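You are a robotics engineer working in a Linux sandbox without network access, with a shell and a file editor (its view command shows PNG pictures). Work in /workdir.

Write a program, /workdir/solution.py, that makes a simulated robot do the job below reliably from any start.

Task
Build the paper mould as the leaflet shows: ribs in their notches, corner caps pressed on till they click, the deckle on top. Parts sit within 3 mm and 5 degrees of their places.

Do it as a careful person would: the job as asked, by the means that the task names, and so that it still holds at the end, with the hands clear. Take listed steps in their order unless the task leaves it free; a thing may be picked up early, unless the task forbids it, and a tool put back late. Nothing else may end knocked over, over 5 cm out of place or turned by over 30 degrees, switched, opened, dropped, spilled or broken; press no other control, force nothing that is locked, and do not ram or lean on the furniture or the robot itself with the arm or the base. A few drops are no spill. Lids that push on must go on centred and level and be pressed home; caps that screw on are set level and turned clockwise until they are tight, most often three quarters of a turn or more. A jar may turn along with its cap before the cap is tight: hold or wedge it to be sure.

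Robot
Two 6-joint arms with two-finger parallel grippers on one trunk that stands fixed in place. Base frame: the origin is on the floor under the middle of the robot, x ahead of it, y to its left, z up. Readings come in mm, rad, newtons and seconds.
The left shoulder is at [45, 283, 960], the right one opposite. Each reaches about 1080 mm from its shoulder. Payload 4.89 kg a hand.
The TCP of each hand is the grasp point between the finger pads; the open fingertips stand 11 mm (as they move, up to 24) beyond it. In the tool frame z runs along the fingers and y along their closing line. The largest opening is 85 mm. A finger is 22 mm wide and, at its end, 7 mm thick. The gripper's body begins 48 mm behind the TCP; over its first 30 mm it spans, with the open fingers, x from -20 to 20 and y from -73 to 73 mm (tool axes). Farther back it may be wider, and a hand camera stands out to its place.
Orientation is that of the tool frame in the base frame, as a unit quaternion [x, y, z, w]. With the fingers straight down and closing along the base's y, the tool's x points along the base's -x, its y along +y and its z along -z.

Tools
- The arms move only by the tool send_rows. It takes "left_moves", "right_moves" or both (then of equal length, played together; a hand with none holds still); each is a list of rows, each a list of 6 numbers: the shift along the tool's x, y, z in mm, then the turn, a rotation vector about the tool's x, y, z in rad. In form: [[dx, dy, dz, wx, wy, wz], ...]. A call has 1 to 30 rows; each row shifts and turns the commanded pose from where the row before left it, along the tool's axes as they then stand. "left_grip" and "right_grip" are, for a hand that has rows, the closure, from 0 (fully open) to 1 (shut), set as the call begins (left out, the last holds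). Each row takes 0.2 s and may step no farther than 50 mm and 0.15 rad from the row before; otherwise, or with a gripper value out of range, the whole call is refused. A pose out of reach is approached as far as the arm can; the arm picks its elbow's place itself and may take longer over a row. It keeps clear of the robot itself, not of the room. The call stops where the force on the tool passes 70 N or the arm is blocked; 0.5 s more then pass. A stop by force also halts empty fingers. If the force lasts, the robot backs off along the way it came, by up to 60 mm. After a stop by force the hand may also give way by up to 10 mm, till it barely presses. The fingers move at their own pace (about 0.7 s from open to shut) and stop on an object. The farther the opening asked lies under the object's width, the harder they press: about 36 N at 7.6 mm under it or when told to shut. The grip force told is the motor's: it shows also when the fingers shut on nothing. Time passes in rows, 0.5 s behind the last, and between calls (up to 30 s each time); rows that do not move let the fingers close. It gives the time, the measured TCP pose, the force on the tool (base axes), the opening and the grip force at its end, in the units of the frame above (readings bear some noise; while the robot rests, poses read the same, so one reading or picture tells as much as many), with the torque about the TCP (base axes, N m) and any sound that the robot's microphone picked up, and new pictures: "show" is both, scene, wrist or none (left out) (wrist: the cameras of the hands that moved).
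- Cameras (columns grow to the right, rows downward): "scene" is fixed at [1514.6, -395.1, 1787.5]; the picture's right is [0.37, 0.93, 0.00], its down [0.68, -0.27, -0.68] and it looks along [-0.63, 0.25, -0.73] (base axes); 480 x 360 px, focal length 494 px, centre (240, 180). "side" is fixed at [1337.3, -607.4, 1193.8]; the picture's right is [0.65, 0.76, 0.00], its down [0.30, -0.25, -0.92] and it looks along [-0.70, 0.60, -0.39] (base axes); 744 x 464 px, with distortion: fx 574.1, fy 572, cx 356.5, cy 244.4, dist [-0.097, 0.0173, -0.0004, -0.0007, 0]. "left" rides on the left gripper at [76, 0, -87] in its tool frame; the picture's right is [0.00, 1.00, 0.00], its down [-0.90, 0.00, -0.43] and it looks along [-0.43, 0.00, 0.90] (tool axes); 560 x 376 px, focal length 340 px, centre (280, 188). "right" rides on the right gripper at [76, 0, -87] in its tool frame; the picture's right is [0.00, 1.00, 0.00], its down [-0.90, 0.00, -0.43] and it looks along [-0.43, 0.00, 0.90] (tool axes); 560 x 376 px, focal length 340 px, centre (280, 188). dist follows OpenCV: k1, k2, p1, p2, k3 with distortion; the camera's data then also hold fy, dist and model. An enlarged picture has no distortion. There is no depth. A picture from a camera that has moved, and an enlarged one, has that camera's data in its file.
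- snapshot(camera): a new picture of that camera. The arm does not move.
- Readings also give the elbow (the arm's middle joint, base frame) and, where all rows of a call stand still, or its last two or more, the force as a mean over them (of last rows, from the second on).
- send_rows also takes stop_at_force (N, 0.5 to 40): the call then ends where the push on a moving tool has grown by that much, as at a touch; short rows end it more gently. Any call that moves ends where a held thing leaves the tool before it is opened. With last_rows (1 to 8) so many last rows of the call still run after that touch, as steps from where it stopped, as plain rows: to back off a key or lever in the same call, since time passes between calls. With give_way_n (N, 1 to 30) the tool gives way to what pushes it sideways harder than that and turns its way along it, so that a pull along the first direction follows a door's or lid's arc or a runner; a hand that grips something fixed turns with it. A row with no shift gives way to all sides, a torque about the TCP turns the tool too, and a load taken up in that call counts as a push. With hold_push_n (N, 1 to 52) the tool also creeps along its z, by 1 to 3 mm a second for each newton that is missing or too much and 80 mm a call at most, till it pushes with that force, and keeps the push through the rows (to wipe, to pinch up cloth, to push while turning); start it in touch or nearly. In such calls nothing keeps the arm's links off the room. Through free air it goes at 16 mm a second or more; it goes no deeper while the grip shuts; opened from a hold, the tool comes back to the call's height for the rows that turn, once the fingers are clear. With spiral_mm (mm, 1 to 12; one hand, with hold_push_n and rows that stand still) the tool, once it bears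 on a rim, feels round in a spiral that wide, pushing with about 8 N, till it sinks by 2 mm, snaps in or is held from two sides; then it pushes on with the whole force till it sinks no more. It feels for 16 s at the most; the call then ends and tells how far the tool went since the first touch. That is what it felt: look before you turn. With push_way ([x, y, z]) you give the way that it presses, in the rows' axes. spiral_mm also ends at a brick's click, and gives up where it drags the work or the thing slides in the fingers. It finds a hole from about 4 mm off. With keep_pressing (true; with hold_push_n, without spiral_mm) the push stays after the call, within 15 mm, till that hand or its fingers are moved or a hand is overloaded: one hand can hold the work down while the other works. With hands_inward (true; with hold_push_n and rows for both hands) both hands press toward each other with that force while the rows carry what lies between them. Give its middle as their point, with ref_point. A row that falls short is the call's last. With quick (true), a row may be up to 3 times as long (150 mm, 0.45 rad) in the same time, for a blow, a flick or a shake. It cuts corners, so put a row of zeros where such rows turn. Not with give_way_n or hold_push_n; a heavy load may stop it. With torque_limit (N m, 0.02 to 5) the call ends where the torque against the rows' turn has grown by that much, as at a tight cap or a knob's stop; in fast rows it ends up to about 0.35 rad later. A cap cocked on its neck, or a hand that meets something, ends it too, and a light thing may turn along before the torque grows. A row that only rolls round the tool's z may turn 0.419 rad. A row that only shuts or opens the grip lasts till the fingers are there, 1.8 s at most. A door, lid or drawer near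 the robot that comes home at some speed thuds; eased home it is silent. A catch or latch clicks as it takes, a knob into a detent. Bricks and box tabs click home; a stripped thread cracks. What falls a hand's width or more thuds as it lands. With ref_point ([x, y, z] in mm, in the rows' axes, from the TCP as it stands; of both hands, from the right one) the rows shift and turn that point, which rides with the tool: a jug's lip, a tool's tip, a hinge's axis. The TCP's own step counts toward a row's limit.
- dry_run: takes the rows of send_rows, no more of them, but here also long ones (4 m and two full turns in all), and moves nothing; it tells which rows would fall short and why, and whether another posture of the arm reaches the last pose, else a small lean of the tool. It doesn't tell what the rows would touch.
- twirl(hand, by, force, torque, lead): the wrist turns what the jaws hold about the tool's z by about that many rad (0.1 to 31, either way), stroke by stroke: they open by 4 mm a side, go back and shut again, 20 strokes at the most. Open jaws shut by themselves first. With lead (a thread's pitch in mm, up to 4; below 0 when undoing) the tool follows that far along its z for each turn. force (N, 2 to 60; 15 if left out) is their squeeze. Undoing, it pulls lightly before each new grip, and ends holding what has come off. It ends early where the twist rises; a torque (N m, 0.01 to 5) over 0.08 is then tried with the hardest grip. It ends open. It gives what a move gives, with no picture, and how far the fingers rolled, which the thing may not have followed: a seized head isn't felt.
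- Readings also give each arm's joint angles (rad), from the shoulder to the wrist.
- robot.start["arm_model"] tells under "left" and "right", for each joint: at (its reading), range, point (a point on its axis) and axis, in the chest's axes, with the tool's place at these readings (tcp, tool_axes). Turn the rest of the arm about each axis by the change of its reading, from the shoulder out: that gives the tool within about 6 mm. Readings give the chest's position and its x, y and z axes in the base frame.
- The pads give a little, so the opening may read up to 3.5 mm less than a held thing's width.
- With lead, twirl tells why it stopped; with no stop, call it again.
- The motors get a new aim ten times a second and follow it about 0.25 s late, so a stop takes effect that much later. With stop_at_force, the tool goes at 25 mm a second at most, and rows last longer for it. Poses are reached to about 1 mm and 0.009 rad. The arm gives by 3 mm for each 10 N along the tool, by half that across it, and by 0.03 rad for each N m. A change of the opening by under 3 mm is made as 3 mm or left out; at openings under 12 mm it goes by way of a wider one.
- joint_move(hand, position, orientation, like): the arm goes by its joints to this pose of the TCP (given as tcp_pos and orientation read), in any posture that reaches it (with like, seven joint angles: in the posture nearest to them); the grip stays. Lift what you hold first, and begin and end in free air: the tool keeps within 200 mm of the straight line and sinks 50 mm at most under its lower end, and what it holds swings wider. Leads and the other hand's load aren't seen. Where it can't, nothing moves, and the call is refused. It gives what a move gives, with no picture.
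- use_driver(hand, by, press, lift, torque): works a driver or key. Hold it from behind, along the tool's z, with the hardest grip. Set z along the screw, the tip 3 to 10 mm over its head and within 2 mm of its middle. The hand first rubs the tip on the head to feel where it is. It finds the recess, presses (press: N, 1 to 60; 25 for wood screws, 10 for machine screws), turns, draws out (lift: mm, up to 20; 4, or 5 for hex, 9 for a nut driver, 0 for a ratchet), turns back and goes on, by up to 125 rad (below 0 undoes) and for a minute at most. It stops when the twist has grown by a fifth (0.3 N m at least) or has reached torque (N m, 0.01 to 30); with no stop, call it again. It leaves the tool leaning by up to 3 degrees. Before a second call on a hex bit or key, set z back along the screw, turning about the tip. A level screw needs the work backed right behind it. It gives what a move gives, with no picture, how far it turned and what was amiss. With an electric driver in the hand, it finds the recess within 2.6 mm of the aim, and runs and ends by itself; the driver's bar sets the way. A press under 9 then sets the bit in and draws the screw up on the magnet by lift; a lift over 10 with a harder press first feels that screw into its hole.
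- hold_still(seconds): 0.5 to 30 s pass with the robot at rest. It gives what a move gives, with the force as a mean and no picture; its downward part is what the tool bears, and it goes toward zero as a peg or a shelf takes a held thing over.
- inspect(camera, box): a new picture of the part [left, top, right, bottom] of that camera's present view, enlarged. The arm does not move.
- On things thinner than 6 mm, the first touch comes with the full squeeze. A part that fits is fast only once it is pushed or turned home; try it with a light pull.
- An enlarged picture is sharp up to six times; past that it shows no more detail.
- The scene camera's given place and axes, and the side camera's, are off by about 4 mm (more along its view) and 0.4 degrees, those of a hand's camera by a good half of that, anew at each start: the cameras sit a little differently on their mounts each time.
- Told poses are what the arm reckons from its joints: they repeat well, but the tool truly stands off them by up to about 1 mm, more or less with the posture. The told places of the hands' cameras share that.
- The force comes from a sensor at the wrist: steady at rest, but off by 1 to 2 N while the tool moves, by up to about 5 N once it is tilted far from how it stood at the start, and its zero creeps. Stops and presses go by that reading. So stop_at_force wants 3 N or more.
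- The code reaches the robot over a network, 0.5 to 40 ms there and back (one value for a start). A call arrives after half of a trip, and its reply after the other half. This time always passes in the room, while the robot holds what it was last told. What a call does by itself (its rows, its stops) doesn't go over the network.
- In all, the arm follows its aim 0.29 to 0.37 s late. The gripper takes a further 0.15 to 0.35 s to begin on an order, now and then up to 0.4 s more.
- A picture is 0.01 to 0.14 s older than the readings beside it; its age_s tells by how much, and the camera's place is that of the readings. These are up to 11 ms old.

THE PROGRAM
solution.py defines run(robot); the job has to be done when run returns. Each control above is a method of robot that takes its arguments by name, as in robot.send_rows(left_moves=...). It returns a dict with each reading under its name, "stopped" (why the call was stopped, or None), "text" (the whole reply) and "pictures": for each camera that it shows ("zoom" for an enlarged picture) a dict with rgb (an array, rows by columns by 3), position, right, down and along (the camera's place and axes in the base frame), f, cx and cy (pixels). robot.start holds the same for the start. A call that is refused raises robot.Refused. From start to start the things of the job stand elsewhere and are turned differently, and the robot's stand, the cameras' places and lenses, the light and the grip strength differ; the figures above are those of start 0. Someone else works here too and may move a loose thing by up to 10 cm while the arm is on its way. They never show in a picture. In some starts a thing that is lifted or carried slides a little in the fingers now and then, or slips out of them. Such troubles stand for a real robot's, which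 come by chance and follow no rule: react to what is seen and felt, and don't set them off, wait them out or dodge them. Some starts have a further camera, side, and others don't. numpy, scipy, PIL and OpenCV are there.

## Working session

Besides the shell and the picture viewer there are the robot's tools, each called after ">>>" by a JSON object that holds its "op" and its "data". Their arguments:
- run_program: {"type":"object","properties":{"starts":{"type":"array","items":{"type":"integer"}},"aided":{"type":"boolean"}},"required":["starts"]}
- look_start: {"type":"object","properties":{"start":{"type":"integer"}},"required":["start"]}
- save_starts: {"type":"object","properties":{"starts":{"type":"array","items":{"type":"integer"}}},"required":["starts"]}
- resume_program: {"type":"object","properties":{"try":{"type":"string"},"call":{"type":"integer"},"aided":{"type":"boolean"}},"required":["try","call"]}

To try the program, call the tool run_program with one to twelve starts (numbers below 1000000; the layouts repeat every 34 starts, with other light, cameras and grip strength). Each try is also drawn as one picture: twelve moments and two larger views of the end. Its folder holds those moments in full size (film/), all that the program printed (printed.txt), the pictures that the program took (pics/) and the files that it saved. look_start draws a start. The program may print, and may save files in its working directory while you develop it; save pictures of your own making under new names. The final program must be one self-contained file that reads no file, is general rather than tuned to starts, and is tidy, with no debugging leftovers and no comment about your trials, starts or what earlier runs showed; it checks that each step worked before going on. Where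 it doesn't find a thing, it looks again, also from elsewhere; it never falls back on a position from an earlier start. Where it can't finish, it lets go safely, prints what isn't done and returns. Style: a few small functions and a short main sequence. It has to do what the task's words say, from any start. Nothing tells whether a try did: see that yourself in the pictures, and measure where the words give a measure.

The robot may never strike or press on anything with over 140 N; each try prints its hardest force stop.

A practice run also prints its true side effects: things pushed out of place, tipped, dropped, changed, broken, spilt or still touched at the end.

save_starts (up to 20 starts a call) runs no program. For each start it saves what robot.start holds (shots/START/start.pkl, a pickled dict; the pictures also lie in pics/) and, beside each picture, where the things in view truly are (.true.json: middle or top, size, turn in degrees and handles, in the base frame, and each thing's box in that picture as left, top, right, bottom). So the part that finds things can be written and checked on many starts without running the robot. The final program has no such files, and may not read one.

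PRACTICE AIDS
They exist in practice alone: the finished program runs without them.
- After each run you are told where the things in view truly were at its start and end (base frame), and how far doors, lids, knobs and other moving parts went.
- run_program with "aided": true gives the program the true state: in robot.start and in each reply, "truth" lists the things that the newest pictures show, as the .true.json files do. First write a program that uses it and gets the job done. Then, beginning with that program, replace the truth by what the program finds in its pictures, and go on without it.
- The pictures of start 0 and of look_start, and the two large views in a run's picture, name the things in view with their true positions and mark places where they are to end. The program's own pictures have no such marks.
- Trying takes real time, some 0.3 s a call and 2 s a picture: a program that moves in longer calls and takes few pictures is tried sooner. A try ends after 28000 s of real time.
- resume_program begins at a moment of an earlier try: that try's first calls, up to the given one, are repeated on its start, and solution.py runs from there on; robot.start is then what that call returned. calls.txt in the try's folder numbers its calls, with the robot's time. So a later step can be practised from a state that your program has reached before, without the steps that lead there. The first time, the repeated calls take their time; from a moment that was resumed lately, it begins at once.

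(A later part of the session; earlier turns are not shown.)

```bash
cd /workdir && cat src/d_bench.py src/e_handle.py
```

```text
# ---------------------------------------------------------------- the bench and what lies on it

KIT = ["side rail"] * 2 + ["end rail"] * 2 + ["rib"] * 4 + ["screen"] + ["cap"] * 4 + ["deckle"]
TABLE_HEIGHT, LEAFLET_HEIGHT, LEAFLET_SLOPE = 740.0, 265.0, 1.1
LEAFLET_BOXES = box(-225, 225, 0, 300, -150, 2)[None]
CALIBRATION_VIEWS = [(-1.9, 0, 230), (0, 0, 230), (1.9, 0, 230), (1.57, 0.45, 190), (0, 0.45, 190), (0, -0.1, 160)]


class Bench:
    """The robot and what it knows: mat, leaflet, free ground, loose parts and parts in place."""

    def __init__(self, robot):
        self.robot, self.table, self.heard = robot, TABLE_HEIGHT, ""
        self.arms = [Arm(self, side) for side in ("left", "right")]
        self.mat = self.leaflet = self.plan = self.ground = self.at_hand = None
        self.loose, self.built = [], {}

    @property
    def parts(self):
        return self.loose + list(self.built.values())

    def nearest_arm(self, point):
        return min(self.arms, key=lambda arm: np.linalg.norm(arm.base - point))

    def send(self, paths, **options):
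        """Plays lists of poses on one or both arms; gives the reason if the call was stopped."""
        reply = self.robot.send_rows(**{arm.side + "_moves": arm.rows(p) for arm, p in paths.items()}, **options)
        for arm in self.arms:
            arm.read(reply)
        for arm, poses in paths.items():
            arm.aim = arm.pose if reply["stopped"] else poses[-1]
        self.heard = reply["text"]
        return reply["stopped"]

    def leaflet_gap(self, points):
        """Distance to the leaflet; till that is found, to the height of its top."""
        if self.leaflet is None:
            return points[..., 2] - self.table - LEAFLET_HEIGHT
        return box_distance(apply(np.linalg.inv(self.leaflet @ turned(x=LEAFLET_SLOPE)), points), LEAFLET_BOXES)

    def look_at(self, arm, point, distance, towards=UP):
        """A view of the point, in a list that is empty if the arm cannot get one."""
        pose, cost = arm.outlook(point, distance, towards)
        if np.isinf(cost):
            return []
        arm.travel(pose)
        return [arm.view()]

    def sweep(self, xs, ys, distance):
        """Views down on a grid of table points: the first row by the left arm, the last by the right."""
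        views = []
        for arm, y in zip((self.arms[0], self.arms[1]), ys):
            for x in xs:
                views += self.look_at(arm, np.array([x, y, self.table]), distance)
        return views

    def find_workplace(self):
        """Finds the mat and the leaflet from high above; gives the views."""
        for arm in self.arms:
            arm.rise(self.table + 370 - arm.aim[2, 3], 45.0)
        views = []
        for xs, ys in (((330, 560, 790, 1000), (170, -160)), ((440, 670, 900), (300, -30))):
            views += self.sweep(xs, ys, 460)
            for arm in self.arms:
                pixels = np.vstack([view.rgb.reshape(-1, 3)[::7] for view in views if view.arm is arm])
                arm.table_blue = np.median(pixels[warmth(pixels / 150) < np.percentile(warmth(pixels / 150), 12)], 0)
            plan, mat = Plan(views, (680, 100, self.table), (450, 420)), Thing("mat", None)
            green, table = plan.field(is_mat), plan.field(is_table)
            score, x, y, yaw = plan.matches(outline_pattern(mat.shape.solid), mat.radius,
                                            green + 0.3 * plan.field(is_part), 1 - green, 1)[0]
            sheet = plan.matches(leaflet_pattern, 270, plan.field(is_paper), table, 1, 1.2)[0]
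            DEBUG("workplace", score, x, y, yaw, sheet)
            if score > 0.35 and sheet[0] > 0.12:
                mat.pose = lying(x, y, self.table, yaw)
                self.mat, self.leaflet = mat, lying(*sheet[1:3], self.table, sheet[3])
                return views
        raise Trouble("the mat and the leaflet were not found")

    def calibrate_cameras(self, overview):
        """Looks at the mat from several ways, to learn its place and how the cameras truly sit."""
        views = []
        for arm in self.arms[::-1]:
            way = self.mat.place - arm.base
            for yaw, pitch, height in CALIBRATION_VIEWS:
                for back in (0, 60, 120):
                    pose = (lying(*self.mat.place - back * unit(way * [1, 1, 0]), np.arctan2(way[1], way[0]) + yaw)
                            @ shifted(z=height) @ FINGERS_DOWN @ turned(y=pitch))
                    if arm.can_take([pose], 15)[0]:
                        arm.travel(pose)
                        views.append(arm.view())
                        break
        fitting = calibrate([self.mat], views + best_views(self.mat, overview, 4))
        DEBUG("calibration", fitting, self.mat.pose, [step_between(arm.told_mount, arm.mount) for arm in self.arms])
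        if fitting < 0.4:
            raise Trouble("the cameras could not be set on the mat")
        self.mat.pose, self.table = levelled(self.mat.pose), self.mat.place[2]
        return views

    def search_views(self, near):
        """Ever further sets of views: round a point, if one is given, then of the whole table."""
        if near is not None:
            yield [view for x, y in ((-70, -60), (70, -60), (70, 60), (-70, 60))
                   for view in self.look_at(self.nearest_arm(near), np.r_[near[:2] + (x, y), self.table], 280)]
        for xs, ys, distance in (((-260, -20, 220, 400), (90, -150), 400), ((-330, -170, 0, 170, 330), (40, -200), 300),
                                 ((-250, -80, 90, 260), (160, -80), 300)):
            yield self.sweep(self.mat.place[0] + xs, self.mat.place[1] + ys, distance)

    def find_missing_parts(self, views=(), near=None):
        """Looks for the parts whose places are not known, till all are found."""
        seen = []
        for more in itertools.chain([views], self.search_views(near)):
            seen += more
            if seen:
                plan = Plan(seen, (*self.mat.place[:2] + (40, 20), self.table + 8), (500, 340))
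                self.loose += find_parts(self.missing(), plan, seen, self.parts, self.table)
                self.plan = self.plan or plan
            if not self.missing():
                break
        DEBUG("loose", self.loose, self.missing())

    def missing(self):
        kinds = list(KIT)
        for part in self.parts:
            kinds.remove(part.kind)
        return kinds

    def map_ground(self):
        """Notes, for each cell of the plan, how far the bare table reaches round it."""
        bare = self.plan.field(is_table) > 0.5
        for thing in self.parts + [self.mat]:
            off = thing.plan_distance(self.plan.points)
            if thing.kind != "screen":
                bare |= off < 7
        bare = cv2.morphologyEx(np.uint8(bare), cv2.MORPH_CLOSE, np.ones((3, 3), np.uint8))
        self.ground = Plan.CELL * cv2.distanceTransform(np.pad(bare, 1), cv2.DIST_L2, 3)[1:-1, 1:-1]

    def room_at(self, points):
        cells = np.rint((points[..., :2] - self.plan.points[0, 0, :2]) / Plan.CELL).astype(int)
        cells = np.clip(cells, 0, np.array(self.ground.shape[::-1]) - 1)
        return self.ground[cells[..., 1], cells[..., 0]]

    def label_contrast(self, rail):
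        """How much more brass the middle of the rail's outer face looks than the rest of it."""
        label = apply(rail.pose, [[x, -11.8, z] for x in range(-22, 23, 2) for z in range(6, 17, 2)])
        wood = apply(rail.pose, [[s * x, -11.2, z] for s in (-1, 1) for x in range(34, 60, 2) for z in range(6, 17, 2)])
        for lean, arm in itertools.product((0.7, 0.45), sorted(self.arms, key=lambda a: np.linalg.norm(a.base - rail.place))):
            towards = np.cos(lean) * UP - np.sin(lean) * rail.pose[:3, 1]
            for view in self.look_at(arm, rail.place + 11 * UP, 240, towards):
                search([rail], [view], self.parts, 3.0)
                fit([rail], [view], self.parts, LYING_SPREAD)
                view, shades = arm.view(rail.place + 11 * UP, 2.5), []
                for points in (label, wood):
                    shown = view.shows(points, [part for part in self.parts if part is not rail])
                    if shown.mean() > 0.3 and unit(rail.place - view.camera[:3, 3]) @ rail.pose[:3, 1] > 0.25:
                        red, green, blue = (view.colours(view.project(points[shown]))[:, 0] / arm.table_blue).T
                        shades.append(np.median((green - blue) / (red + green + blue + 0.05)))
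                DEBUG("label", shades, view)
                if len(shades) == 2:
                    return shades[0] - shades[1]
        return None

    def labelled_rail(self):
        rails = [part for part in self.loose if part.kind == "side rail"]
        contrasts = [self.label_contrast(rail) for rail in rails]
        known = [c for c in contrasts if c is not None]
        if not known:
            raise Trouble("the side rails' outer faces could not be seen")
        return rails[int(np.argmax([0.06 if c is None else c for c in contrasts]))]


# ---------------------------------------------------------------- picking up and setting down

GRIP_WIDTH = {"side rail": 22.0, "end rail": 22.0, "rib": 8.0, "cap": 13.0, "deckle": 22.0}
TIP_HEIGHT = {"side rail": 7.0, "end rail": 7.0, "rib": 2.5, "cap": 2.5, "deckle": 2.5}
LEAD = {"side rail": 8.0, "end rail": 28.0, "rib": 18.0, "cap": 22.0, "deckle": 22.0, "screen": 18.0}
TOLERANCE = {"side rail": (0.4, 0.5), "end rail": (0.5, 0.6), "rib": (0.7, 0.3), "cap": (0.35, 0.35), "deckle": (0.8, 1.0)}
APPROACH = [0, -4, -11, 0, 0, -0.03]
HELD_SPREAD = [3, 0.7, 0.5, 0.004, 0.01, 0.01]
BUILT_SPREAD = [2, 2, 0.2, 0.001, 0.001, 0.015]
FINGER_PLAY, LOOK_HEIGHT = 5.0, 65.0


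def grips(kind, plain):
    """Tool poses in the part's frame that take it, with their costs; plain ones are upright and central."""
    handles = {"cap": [(turned(z=k * np.pi / 6), 0) for k in range(6)], "side rail": [(np.eye(4), 68)],
               "deckle": [(shifted(x=s * PIN_X) @ turned(z=np.pi / 2), 34) for s in (-1, 1)]
               + [(shifted(y=s * PIN_Y), 51) for s in (-1, 1)]}.get(kind, [(np.eye(4), 51)])
    pitches = (0,) if plain else (0, -0.25, 0.25, -0.5, 0.5)
    rolls = (0, -0.15, 0.15, -0.3, 0.3, -0.45, 0.45) if kind == "rib" and not plain else (0,)
    poses, costs = [], []
    for (handle, length), flip, pitch, roll in itertools.product(handles, (0, np.pi), pitches, rolls):
        height = TIP_HEIGHT[kind] + 11 * abs(np.sin(pitch)) + 13 * abs(np.sin(roll))
        tool = (turned(z=flip) @ shifted(0, -(11 - height) * np.tan(roll), height) @ FINGERS_DOWN @ turned(x=roll)
                @ turned(y=pitch) @ shifted(z=-fingertip_reach(0)))
        for along in np.arange(-length, length + 1, 17):
            if not plain or abs(along) <= length / 2:
                poses.append(handle @ shifted(x=along) @ tool)
                costs.append(abs(along) / 20 + 3 * abs(pitch) + 12 * abs(roll) + (kind == "deckle" and length > 40))
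    return np.array(poses), np.array(costs)


def squared(holds):
    """The holds once the pads have turned a rib, taken aslant, flat against them."""
    holds = np.asarray(holds)
    roll = np.arctan2(holds[..., 2, 1], holds[..., 1, 1])
    roll = np.where(np.abs(holds[..., 1, 1]) > 0.6, (roll + np.pi / 2) % np.pi - np.pi / 2, 0)
    turns = np.array([shifted(z=11) @ turned(x=-r) @ shifted(z=-11) for r in np.ravel(roll)])
    return turns.reshape(holds.shape) @ holds


def finger_room(poses, width, things):
    """For each tool pose, how far the fingers, opened round this width, stay from the things."""
    gap = width + 2 * FINGER_PLAY
    points = [[x, s * (gap / 2 + y), 24 - z] for s in (-1, 1) for x in (-11, -5, 0, 5, 11)
              for y, z in ((0, 0), (8, 0), (8, 5), (15, 7), (15, 16), (15, 25))]
    points = apply(poses, points)
    return np.min([thing.distance(points).min(1) for thing in things] + [np.full(len(poses), 99.0)], axis=0)


def grip_costs(bench, arm, thing, pose, holds):
    """What speaks against each of these holds of the thing lying at this pose."""
    tools = levelled(pose) @ holds
    room = finger_room(tools, GRIP_WIDTH[thing.kind], [part for part in bench.parts if part is not thing])
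    able = arm.can_take(tools, 12) & arm.can_take(raised(tools, LOOK_HEIGHT), 8) & (room > -1.5)
    return np.where(able, np.maximum(5 - room, 0) ** 2 / 6 + 0.1 * np.abs(arm.posture(tools)[1]), np.inf)


def plan_move(bench, thing, goals, plain):
    """The best arm, hold and index of the goal for taking the thing there, or None."""
    holds, costs = grips(thing.kind, plain)
    best, least, gripped = None, np.inf, squared(holds)
    for arm in bench.arms:
        start = costs + grip_costs(bench, arm, thing, thing.pose, holds) + 0.5 * arm.parked
        for index, goal in enumerate(goals if np.isfinite(start).any() else ()):
            total = start + grip_costs(bench, arm, thing, goal, gripped)
            total += 0.2 * abs(yaw_of(np.linalg.inv(thing.pose) @ goal))
            if total.min() < least:
                best, least = (arm, holds[total.argmin()], index), total.min()
    return best


def refit(bench, thing, views):
    """Measures a loose part anew, near where it was last seen."""
    search([thing], views, bench.parts, 4.0, (0, 1) if thing.kind == "cap" else (0, 1, 5))
    fitting = fit([thing], views, bench.parts, LYING_SPREAD)
    DEBUG("refit", thing, fitting, views)
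    if fitting < 0.5:
        raise Trouble(f"the {thing.kind} is no longer where it was")


def measure_held(bench, arm, views):
    """Finds how the part sits in the fingers."""
    thing = arm.held
    thing.pose = arm.load
    before = thing.pose
    search([thing], views[:1], [], 3.0, (0, 1, 2))
    fitting = fit([thing], views, bench.parts, HELD_SPREAD)
    DEBUG("held", thing, fitting, step_between(before, thing.pose), views)
    arm.grip = np.linalg.inv(thing.pose) @ arm.pose
    if fitting < 0.4 or abs(arm.gap - GRIP_WIDTH[thing.kind]) > 4:
        raise Trouble(f"the {thing.kind} does not sit in the fingers")


def measure_built(bench, views):
    """Measures the parts in place anew: all as one, then each side rail."""
    built = list(bench.built.values())
    if built:
        before = built[0].pose
        search(built, views[:1], bench.parts, 2.0)
        fitting = fit(built, views, bench.parts, BUILT_SPREAD)
        for rail in built[:2]:
            fit([rail], views, bench.parts, np.multiply(BUILT_SPREAD, 0.3), (0.6, 0.4, 0.3))
        DEBUG("built", built, fitting, step_between(before, built[0].pose), views)
        if fitting < 0.35:
            raise Trouble("the frame is no longer where it was")


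def pick(bench, arm, thing, hold):
    bench.at_hand = thing
    width = GRIP_WIDTH[thing.kind]
    arm.travel(raised(levelled(thing.pose) @ hold, LOOK_HEIGHT))
    refit(bench, thing, [arm.view()])
    goal = levelled(thing.pose) @ hold
    others = [part for part in bench.parts if part is not thing]
    arm.set_gap(width + 2 * np.clip(finger_room(goal[None], width, others)[0] + FINGER_PLAY - 1, 2.5, FINGER_PLAY))
    arm.slide(raised(goal, 40))
    if arm.slide(goal, 5.0, stop_at_force=7):
        raise Trouble(f"the fingers met something on the way to the {thing.kind}")
    arm.set_gap(0)
    off = step_between(goal, arm.pose)
    arm.held, arm.grip, arm.origin = thing, squared(hold) @ stepped(off * [1, 0, 1, 0, 1, 0]), goal
    DEBUG("gripped", thing, arm.gap, off)
    if abs(arm.gap - width) > 4 or arm.rise(15, 8.0):
        raise Trouble(f"the {thing.kind} was not taken")


def let_go(arm):
    arm.set_gap(min(arm.gap + 2 * FINGER_PLAY, 85))
    if arm.held:
        arm.held.pose = arm.load
    arm.held = None
    arm.rise(LOOK_HEIGHT, 12.0)
    arm.set_gap(85)


def put_back(arm):
    """Sets what the hand still holds down where it came from, and opens the hand."""
    DEBUG("put back", arm.pose, arm.gap, arm.view())
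    if arm.held and arm.gap > 3:
        arm.travel(raised(arm.origin, 30), 25.0)
        arm.rise(-33, 1.5, stop_at_force=4)
    let_go(arm)


def lower(arm, goal):
    """Lowers the held part till it meets something; gives how far above the goal it then is."""
    depth = arm.load[2, 3] - goal[2, 3]
    stopped = arm.rise(-depth - 2.5, 1.5, stop_at_force=4)
    short = arm.load[2, 3] - goal[2, 3]
    DEBUG("lowered", short, stopped, arm.force, step_between(goal, arm.load))
    return short


def free_spots(bench, thing, site):
    """Poses on the bare table, outside the building site, where the thing could lie; the nearest first."""
    main = bench.nearest_arm(bench.mat.place)
    places = bench.plan.points[::8, ::8].reshape(-1, 3) - [0, 0, 8]
    places = places[(bench.room_at(places) > 15) | (thing.kind == "deckle")]
    places = places[main.can_take([shifted(*p + 80 * UP) @ FINGERS_DOWN for p in places], 40)]
    yaws = yaw_of(thing.pose) + np.pi / 8 * np.arange(-3, 5) * (thing.kind != "cap")
    poses = np.array([turned(z=yaw) for yaw in np.unique(yaws)])[None].repeat(len(places), 0)
    poses[..., :3, 3] = places[:, None]
    poses = poses.reshape(-1, 4, 4)
    outline = Thing(thing.kind, np.eye(4)).outline[::2]
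    poses = poses[bench.room_at(apply(poses, outline)).min(1) > 12]
    for other in [site, bench.mat] + [part for part in bench.parts if part is not thing]:
        poses = poses[other.plan_distance(apply(poses, outline)).min(1) > {"screen": 38, "mat": 2}.get(other.kind, 24)]
    turn = np.abs(np.sin([yaw_of(pose) - yaw_of(thing.pose) for pose in poses]))
    return poses[np.argsort(np.linalg.norm(poses[:, :3, 3] - thing.place, axis=1) + 40 * turn)]


def set_aside(bench, thing):
    """Lays a loose part on a free spot from which it can later be taken to the mat."""
    spots = free_spots(bench, thing, Thing("screen", bench.mat.pose))[::3][:40]
    for spot in spots:
        move = plan_move(bench, thing, [spot], False)
        if move:
            arm, hold, _ = move
            DEBUG("aside", thing, spot, arm.side, hold)
            pick(bench, arm, thing, hold)
            arm.travel(raised(spot @ arm.grip, 15), 30.0)
            measure_held(bench, arm, [arm.view()])
            lower(arm, spot)
            let_go(arm)
            thing.pose = levelled(shifted(z=bench.table - thing.place[2]) @ thing.pose)
            refit(bench, thing, [arm.view()])
            return
    raise Trouble(f"the {thing.kind} cannot be moved aside")


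def sight(bench, arm, seat, close):
    """Measures the held part and the frame in the same pictures."""
    views = [arm.view()]
    if close:
        length = arm.held.shape.half[0] - 10 if arm.held.kind != "cap" else 0
        ends = apply(raised(seat(), 18), [[s * length, 0, 0] for s in (-1, 1)])
        views.append(arm.view(min(ends, key=lambda p: np.linalg.norm(p - views[0].camera[:3, 3])), 2.5))
    measure_held(bench, arm, views)
    measure_built(bench, views)


def misfit(arm, seat):
    """The level step from the held part to its seat, and its size in parts of what is allowed."""
    miss = step_between(levelled(arm.load), seat) * [1, 1, 0, 0, 0, 1]
    along, across = TOLERANCE[arm.held.kind]
    return miss, max(abs(miss[0]) / along, (abs(miss[1]) + abs(miss[5]) * (arm.held.radius - 8)) / across)


def align(bench, arm, seat):
    """Brings the held part over its seat, always arriving the same way, till it is seen to be in line."""
    trim = np.zeros(6)
    for attempt in range(20):
        aim = raised(seat() @ stepped(trim), LEAD[arm.held.kind]) @ arm.grip
        if arm.follow(glide(arm.aim, aim @ stepped(APPROACH), 15) + [raised(aim, h) for h in (9, 6, 3, 0)]):
            raise Trouble(f"the {arm.held.kind} was lost over its place")
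        miss, size = misfit(arm, seat())
        trim += 0.7 * miss
        DEBUG("settle", attempt, miss, size)
        if size < 1 + 0.05 * attempt or attempt == 0:
            sight(bench, arm, seat, True)
            DEBUG("align", attempt, *misfit(arm, seat()))
            if misfit(arm, seat())[1] < 1 + 0.05 * attempt:
                return


def fit_in(bench, name, thing, seat):
    """Takes a loose part to its seat, by way of a free spot if one hold cannot do it."""
    if np.abs(apply(thing.pose, thing.shape.solid[:, 0]) - apply(seat(), thing.shape.solid[:, 0]))[:, :2].max() < 1.5:
        return
    turns = {"side rail": [0], "cap": np.arange(12) * np.pi / 6}.get(thing.kind, [0, np.pi])
    move = plan_move(bench, thing, [seat() @ turned(z=turn) for turn in turns], True)
    if not move:
        set_aside(bench, thing)
        move = plan_move(bench, thing, [seat() @ turned(z=turn) for turn in turns], True)
    if not move:
        raise Trouble(f"no hold takes the {name} to its place")
    arm, hold, index = move
    DEBUG("fit in", name, arm.side, hold)

    def goal():
        return seat() @ turned(z=turns[index])

    pick(bench, arm, thing, hold)
    arm.travel(raised(goal() @ arm.grip, 55), 30.0)
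    sight(bench, arm, goal, False)
    for attempt in range(6):
        align(bench, arm, goal)
        short = lower(arm, goal())
        if thing.kind == "cap":
            for _ in range(14):
                arm.follow([raised(arm.aim, -1.5)] * 2)
                DEBUG("pressed", step_between(goal(), arm.load), arm.force, bench.heard.split("]]")[-1])
                if arm.force[2] > 45:
                    break
            arm.rise(arm.pose[2, 3] - arm.aim[2, 3])
            break
        if short < 2:
            break
        arm.rise(LEAD[thing.kind] - short, 6.0)
    else:
        raise Trouble(f"the {name} does not go into its place")
    let_go(arm)
    thing.pose = levelled(shifted(z=goal()[2, 3] - thing.place[2]) @ thing.pose)
    views = [arm.view()]
    measure_built(bench, views)
    fitting = fit([thing], views, bench.parts, BUILT_SPREAD)
    DEBUG("placed", name, fitting, step_between(goal(), thing.pose), views)
```

```bash
cd /workdir && cat src/f_main.py dev/wrap.py dev/build.sh dev/p7.py
```

```text
# ---------------------------------------------------------------- the screen, carried between both hands

SCREEN_GAP, SCREEN_TIPS, SCREEN_SQUEEZE = 62.0, 4.0, 12.0
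SCREEN_SPREAD = [2, 2, 1, 0.01, 0.01, 0.02]


def screen_holds():
    """Pairs of tool poses in the screen's frame, with the fingers' narrow sides at two opposite edges."""
    for lean, (turn, half) in itertools.product((0, -0.15, 0.15), ((np.pi / 2, 80), (0, 105), (np.pi, 105))):
        height = fingertip_reach(SCREEN_GAP) - SCREEN_TIPS - 28 * abs(lean)
        yield np.array([turned(z=turn) @ turned(x=lean) @ turned(z=side) @ shifted(half + 11, 0, height)
                        @ turned(z=np.pi) @ FINGERS_DOWN for side in (0, np.pi)])


def screen_way(start, seat):
    """The stops of the screen from where it lies to above its seat."""
    above = raised(seat, LEAD["screen"] + 8)
    lifted = raised(start, above[2, 3] - start[2, 3])
    return [lifted, lying((lifted[0, 3] + above[0, 3]) / 2, *above[1:3, 3], yaw_of(above)), above]


def screen_hold_cost(bench, screen, seat, hold):
    stops = [raised(screen.pose, LOOK_HEIGHT), screen.pose] + screen_way(screen.pose, seat) + [raised(seat, 5)]
    way = np.array([pose for a, b in zip(stops, stops[1:]) for pose in glide(a, b, 30)])
    paths = [way @ tool @ shifted(x=out) for tool in hold for out in (4,)]
    left, right = (arm.posture(path)[2] for arm, path in zip(bench.arms, paths))
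    apart = np.linalg.norm(left[:, :, None, :3] - right[:, None, :, :3], axis=3) - left[:, :, None, 3] - right[:, None, :, 3]
    if apart.min() < 20 or not all(arm.can_take(path).all() for arm, path in zip(bench.arms, paths)):
        return np.inf
    leaflet = min((bench.leaflet_gap(balls[..., :3]) - balls[..., 3]).min() for balls in (left, right))
    return max(0, 25 - leaflet) / 10 + 50 * (1 + hold[0, 2, 2]) + abs(hold[0, 0, 3]) / 200


def move_both(bench, goals, pace, **options):
    count = max(len(glide(arm.aim, goal, pace)) for arm, goal in zip(bench.arms, goals))
    return bench.send({arm: glide(arm.aim, goal, pace, count=count) for arm, goal in zip(bench.arms, goals)}, **options)


def carry_screen(bench, screen, poses):
    """Carries the screen through these poses, the hands pressing on its edges."""
    for i in range(0, len(poses), 30):
        changes = np.array(poses[i:i + 30]) @ np.linalg.inv(screen.pose)
        bench.send({arm: list(changes @ arm.aim) for arm in bench.arms}, hold_push_n=SCREEN_SQUEEZE, hands_inward=True)
        screen.pose = changes[-1] @ screen.pose
        left, right = bench.arms
        width = np.linalg.norm(left.pose[:3, 3] - right.pose[:3, 3]) - 22
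        DEBUG("carry", width, left.force, right.force)
        if np.abs(2 * screen.shape.half - width).min() > 3.5:
            raise Trouble("the hands have no hold on the screen")


def sight_screen(bench, screen, seat):
    """Each camera measures the two holes and pins on its side; gives the move that brings them in line."""
    holes, pins = [], []
    for arm in bench.arms:
        near = sorted(([x, y, 0] for x, y in CORNERS), key=lambda p: np.linalg.norm(apply(screen.pose, p) - arm.pose[:3, 3]))[:2]
        views = [arm.view()] + [arm.view(point, 3.0) for point in apply(screen.pose, near)]
        search([screen], views[:1], [], 3.0)
        fitting = fit([screen], views, bench.parts, SCREEN_SPREAD)
        DEBUG("screen", screen, fitting, views)
        if fitting < 0.4:
            raise Trouble("the screen has slipped")
        measure_built(bench, views)
        holes.extend(apply(screen.pose, near))
        pins.extend(apply(seat(), near))
    DEBUG("holes", (np.array(pins) - holes)[:, :2].ravel())
    return level_change(holes, pins), np.linalg.norm(np.subtract(pins, holes)[:, :2], axis=1).max()


def level_change(points, goals):
    """The level shift and turn that best take the points to their goals."""
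    a, b = (np.array(p)[:, 0] + 1j * np.array(p)[:, 1] for p in (points, goals))
    turn = np.angle(np.vdot(a - a.mean(), b - b.mean()))
    shift = b.mean() - a.mean() * np.exp(1j * turn)
    return lying(shift.real, shift.imag, 0, turn)


def thread_screen(bench, screen, seat):
    """Lines the held screen up over the pins and lowers it on to them, as far as the fingertips allow."""
    for attempt in range(12):
        change, error = sight_screen(bench, screen, seat)
        over = raised(change @ screen.pose, seat()[2, 3] + LEAD["screen"] - screen.place[2])
        if attempt and error < 0.7 + 0.1 * attempt:
            tips = min(arm.pose[2, 3] for arm in bench.arms) - fingertip_reach(SCREEN_GAP)
            drop, before = max(tips - seat()[2, 3] - 1.5, LEAD["screen"] - 7), bench.arms[0].pose[2, 3]
            stopped = move_both(bench, [raised(arm.aim, -drop) for arm in bench.arms], 1.0, stop_at_force=6)
            screen.pose = raised(screen.pose, bench.arms[0].pose[2, 3] - before)
            DEBUG("threaded", drop, screen.place[2] - seat()[2, 3], stopped, [arm.force for arm in bench.arms])
            if screen.place[2] - seat()[2, 3] < 8.5:
                return
        carry_screen(bench, screen, glide(screen.pose, over, 2.0, count=4))
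    raise Trouble("the screen does not go on to the pins")


def lay_screen(bench, name, screen, seat):
    screen.pose = levelled(screen.pose @ turned(z=np.pi * (np.cos(yaw_of(screen.pose) - yaw_of(seat())) < 0)))
    hold = min(screen_holds(), key=partial(screen_hold_cost, bench, screen, seat()))
    if np.isinf(screen_hold_cost(bench, screen, seat(), hold)):
        raise Trouble("no hold takes the screen to its place")
    DEBUG("screen hold", list(hold))
    beside = hold @ shifted(x=5)
    for part in list(bench.loose):
        if part is not screen and min(finger_room(pose @ beside, SCREEN_GAP - 10, [part]).min() for pose in (screen.pose, seat())) < 6:
            set_aside(bench, part)
    bench.at_hand = screen
    for arm, tool in zip(bench.arms, beside):
        arm.travel(raised(screen.pose @ tool, LOOK_HEIGHT), together=arm is bench.arms[1])
        arm.set_gap(SCREEN_GAP)
    refit(bench, screen, [arm.view() for arm in bench.arms])
    origin = screen.pose = levelled(screen.pose)
    move_both(bench, raised(origin @ beside, 25), 20.0)
    if move_both(bench, origin @ beside, 4.0, stop_at_force=7):
        raise Trouble("the fingers met something on the way to the screen")
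    try:
        carry_screen(bench, screen, [origin] * 8)
        for stop in screen_way(origin, seat()):
            carry_screen(bench, screen, glide(screen.pose, stop, 10.0))
        thread_screen(bench, screen, seat)
    finally:
        for arm in bench.arms:
            arm.aim = arm.pose
        move_both(bench, [arm.aim @ shifted(x=9) for arm in bench.arms], 2.0)
        move_both(bench, [raised(arm.aim, LOOK_HEIGHT) for arm in bench.arms], 20.0)
    screen.pose = seat()
    for arm in bench.arms:
        arm.set_gap(85)
        views = [arm.view()]
        measure_built(bench, views)
        fitting = fit([screen], views, bench.parts, [2, 2, 2, 0.02, 0.02, 0.015])
        DEBUG("placed", name, fitting, step_between(seat(), screen.pose), views)


# ---------------------------------------------------------------- the leaflet's steps

def leaflet_steps(bench):
    """Name, kind and seat of each part in turn; a seat follows the side rails as last measured."""
    def on_rails(x, height=0.0):
        first, second = bench.built["labelled side rail"], bench.built["plain side rail"]
        points = np.array([apply(first.pose, [x, 0, 0]), apply(second.pose, [-x, 0, 0])])
        points[:, 2] = bench.table + MAT_THICKNESS + height
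        return points

    def across(x, height):
        a, b = on_rails(x, height)
        return lying(*(a + b) / 2, np.arctan2(b[1] - a[1], b[0] - a[0]))

    def on_pins(height):
        pins = np.vstack([on_rails(x, height) for x in (-PIN_X, PIN_X)])
        return raised(level_change(CORNERS, pins), pins[0, 2])

    top = FRAME_HEIGHT + SCREEN_THICKNESS
    steps = [("labelled side rail", "side rail", lambda: bench.mat.pose @ shifted(0, -PIN_Y, MAT_THICKNESS)),
             ("plain side rail", "side rail",
              lambda: levelled(bench.built["labelled side rail"].pose) @ shifted(y=2 * PIN_Y) @ turned(z=np.pi))]
    steps += [(f"end rail {i + 1}", "end rail", partial(across, x, 0)) for i, x in enumerate((-PIN_X, PIN_X))]
    steps += [(f"rib {i + 1}", "rib", partial(across, x, NOTCH_FLOOR)) for i, x in enumerate(NOTCHES)]
    steps += [("screen", "screen", partial(on_pins, FRAME_HEIGHT))]
    steps += [(f"cap {i + 1}", "cap", lambda x=x, y=y: shifted(*on_rails(x, top)[int(y > 0)])) for i, (x, y) in enumerate(CORNERS)]
    return steps + [("deckle", "deckle", partial(on_pins, top))]


def clear_site(bench, keep):
    """Lays aside all loose parts but this one that are in the way of the frame."""
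    site = Thing("screen", bench.mat.pose)
    for part in list(bench.loose):
        if part is not keep and part.kind != "screen" and site.plan_distance(part.outline).min() < 20:
            set_aside(bench, part)


def do_step(bench, name, kind, seat):
    choice = [part for part in bench.loose if part.kind == kind]
    if not choice:
        raise Trouble(f"no loose {kind} is in sight")
    if name == "labelled side rail":
        part = bench.labelled_rail()
    else:
        part = min(choice, key=lambda part: np.linalg.norm(part.place - seat()[:3, 3]))
    clear_site(bench, part)
    bench.at_hand = part
    (lay_screen if kind == "screen" else fit_in)(bench, name, part, seat)
    bench.loose.remove(part)
    bench.built[name] = part


def take_stock(bench):
    """After a setback: frees the hands and finds the part that was being handled."""
    for arm in bench.arms:
        if not arm.parked:
            put_back(arm)
    part = bench.at_hand
    bench.loose = [other for other in bench.loose if other is not part]
    bench.find_missing_parts(near=part and part.place)


def run(robot):
    bench = Bench(robot)
    DEBUG("bench", bench)
    overview = bench.find_workplace()
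    bench.find_missing_parts(overview + bench.calibrate_cameras(overview))
    bench.map_ground()
    for name, kind, seat in leaflet_steps(bench):
        for attempt in range(3):
            try:
                DEBUG("STEP", name)
                do_step(bench, name, kind, seat)
                break
            except Trouble as trouble:
                DEBUG("TROUBLE", trouble)
                take_stock(bench)
        else:
            return
    for arm in bench.arms:
        arm.park()


# ======== dev wrapper
import pickle, traceback, time
np.set_printoptions(precision=2, suppress=True, linewidth=220)
_D = {"bench": None, "n": 0, "rec": None, "dump": []}
def _fmt(a):
    if isinstance(a, Thing): return f"<{a.kind} {a.place.round(1)} {np.degrees(yaw_of(a.pose)):.1f}>"
    if isinstance(a, View): return f"v{a.id}"
    if isinstance(a, np.ndarray) and a.shape == (4, 4): return f"P{a[:3,3].round(1)}{Rotation.from_matrix(a[:3,:3]).as_euler('xyz',degrees=True).round(1)}"
    if isinstance(a, np.ndarray) and a.shape == (6,): return f"[{a[0]:.2f} {a[1]:.2f} {a[2]:.2f}|{a[3]*1e3:.0f} {a[4]*1e3:.0f} {a[5]*1e3:.1f}]"
    if isinstance(a, (list, tuple)): return "(" + " ".join(_fmt(x) for x in a) + ")"
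    if isinstance(a, (float, np.floating)): return f"{a:.2f}"
    return str(a).replace("\n", " ")
_vinit = View.__init__
def _vi(self, picture, arm):
    _vinit(self, picture, arm)
    self.id = len(_D["rec"].log) - 1 if _D["rec"] else -1
View.__init__ = _vi
def DEBUG(tag, *args):
    if tag == "bench": _D["bench"] = args[0]; return
    b = _D["bench"]
    if tag == "trials": args = (args[0], " ".join(f"{t[0]:.2f}/{t[1]:.2f}" for t in args[1]))
    if tag == "built": args = args[1:]
    views = [v for a in args for v in (a if isinstance(a, list) else [a]) if isinstance(v, View)]
    if views and b:
        _D["dump"].append((tag, [(v.id, v.arm.side, v.tool, v.gap, v.arm.mount) for v in views], [(t.kind, t.pose) for t in b.parts]))
    print(f"#{len(_D['rec'].log) - 1}", tag, *[_fmt(a) for a in args], file=_D["out"], flush=True)
class Recorder:
    def __init__(s, robot):
        s._r = robot; s.start = robot.start; s.Refused = robot.Refused; s.log = []; s.keep('start', {}, robot.start)
    def keep(s, n, kw, r):
        r = dict(r)
        r['pictures'] = {k: {**p, 'rgb': cv2.imencode('.png', np.asarray(p['rgb']))[1]} for k, p in (r.get('pictures') or {}).items()}
        s.log.append((n, kw, r))
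    def __getattr__(s, name):
        f = getattr(s._r, name)
        def call(**kw):
            r = f(**kw); s.keep(name, kw, r)
            if r.get("stopped") and "stop_at_force" not in kw: DEBUG("STOPPED", r["stopped"])
            for line in r["text"].split("\n"):
                if "sound" in line or "heard" in line: DEBUG("SOUND", line)
            return r
        return call
_run = run
def run(robot):
    _D["rec"] = Recorder(robot); _D["out"] = open("log.txt", "w"); t0 = time.time()
    try:
        _run(_D["rec"])
    except Exception:
        DEBUG("CRASH", traceback.format_exc()); print(traceback.format_exc()[-400:])
    DEBUG("end", _D["rec"].log[-1][2].get("t"), time.time() - t0, time.process_time())
    pickle.dump((_D["rec"].log, _D["dump"]), open("rec.pkl", "wb"))
#!/bin/bash
cd /workdir
if [ "$1" = final ]; then cat src/*.py | grep -v '^ *DEBUG(' > solution.py; else cat src/*.py dev/wrap.py $1 > solution.py; fi
python3 -m py_compile solution.py && wc -l solution.py
def _run(robot):
    bench = Bench(robot); DEBUG("bench", bench)
    overview = bench.find_workplace()
    bench.find_missing_parts(overview + bench.calibrate_cameras(overview))
    screen = [p for p in bench.loose if p.kind == "screen"][0]
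    V = int(np.argmin([np.hypot(*(screen.place[:2] - p)) for p in ((350, 85), (380, 123), (412, 32), (368, 120))]))
    seat = bench.mat.pose @ shifted(z=24)
    screen.pose = levelled(screen.pose @ turned(z=np.pi * (np.cos(yaw_of(screen.pose)) < 0)))
    hold = list(screen_holds())[1]; beside = hold @ shifted(x=5)
    for arm, tool in zip(bench.arms, beside):
        arm.travel(raised(screen.pose @ tool, LOOK_HEIGHT), together=arm is bench.arms[1])
        arm.set_gap(SCREEN_GAP)
    for arm in bench.arms: refit(bench, screen, arm.view())
    origin = screen.pose = levelled(screen.pose)
    move_both(bench, raised(origin @ beside, 25), 20.0)
    move_both(bench, origin @ beside, 4.0, stop_at_force=7)
    carry_screen(bench, screen, [origin] * 8)
    way = screen_way(origin, seat)
    carry_screen(bench, screen, glide(screen.pose, way[0], 10.0))
    def show(tag):
        DEBUG(tag, V, [a.pose for a in bench.arms], [a.force for a in bench.arms], np.linalg.norm(bench.arms[0].pose[:3, 3] - bench.arms[1].pose[:3, 3]))
    for stop in way[1:] + way[1::-1] + way[1:] + way[1::-1]:
        if V == 0:
            poses = glide(screen.pose, stop, 10.0)
            for i in range(0, len(poses), 3):
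                carry_screen(bench, screen, poses[i:i + 3]); show("go")
        elif V == 1:
            carry_screen(bench, screen, glide(screen.pose, stop, 4.0)); show("go")
        elif V == 2:
            changes = np.array(glide(screen.pose, stop, 10.0)) @ np.linalg.inv(screen.pose)
            bench.send({arm: list(changes @ arm.aim) for arm in bench.arms}); screen.pose = stop; show("go")
            carry_screen(bench, screen, [stop] * 2)
        else:
            mid = {a: a.aim @ shifted(x=-116) for a in bench.arms}
            changes = np.array(glide(screen.pose, stop, 10.0)) @ np.linalg.inv(screen.pose)
            rows = {a.side + "_moves": [[float(v) for v in step_between(p, q)] for p, q in zip([mid[a]] + list(changes @ mid[a]), changes @ mid[a])] for a in bench.arms}
            r = robot.send_rows(**rows, hold_push_n=12, hands_inward=True, ref_point=[-116.0, 0, 0])
            for a in bench.arms: a.read(r); a.aim = changes[-1] @ a.aim
            screen.pose = stop; show("go")
            carry_screen(bench, screen, [stop] * 2)
```

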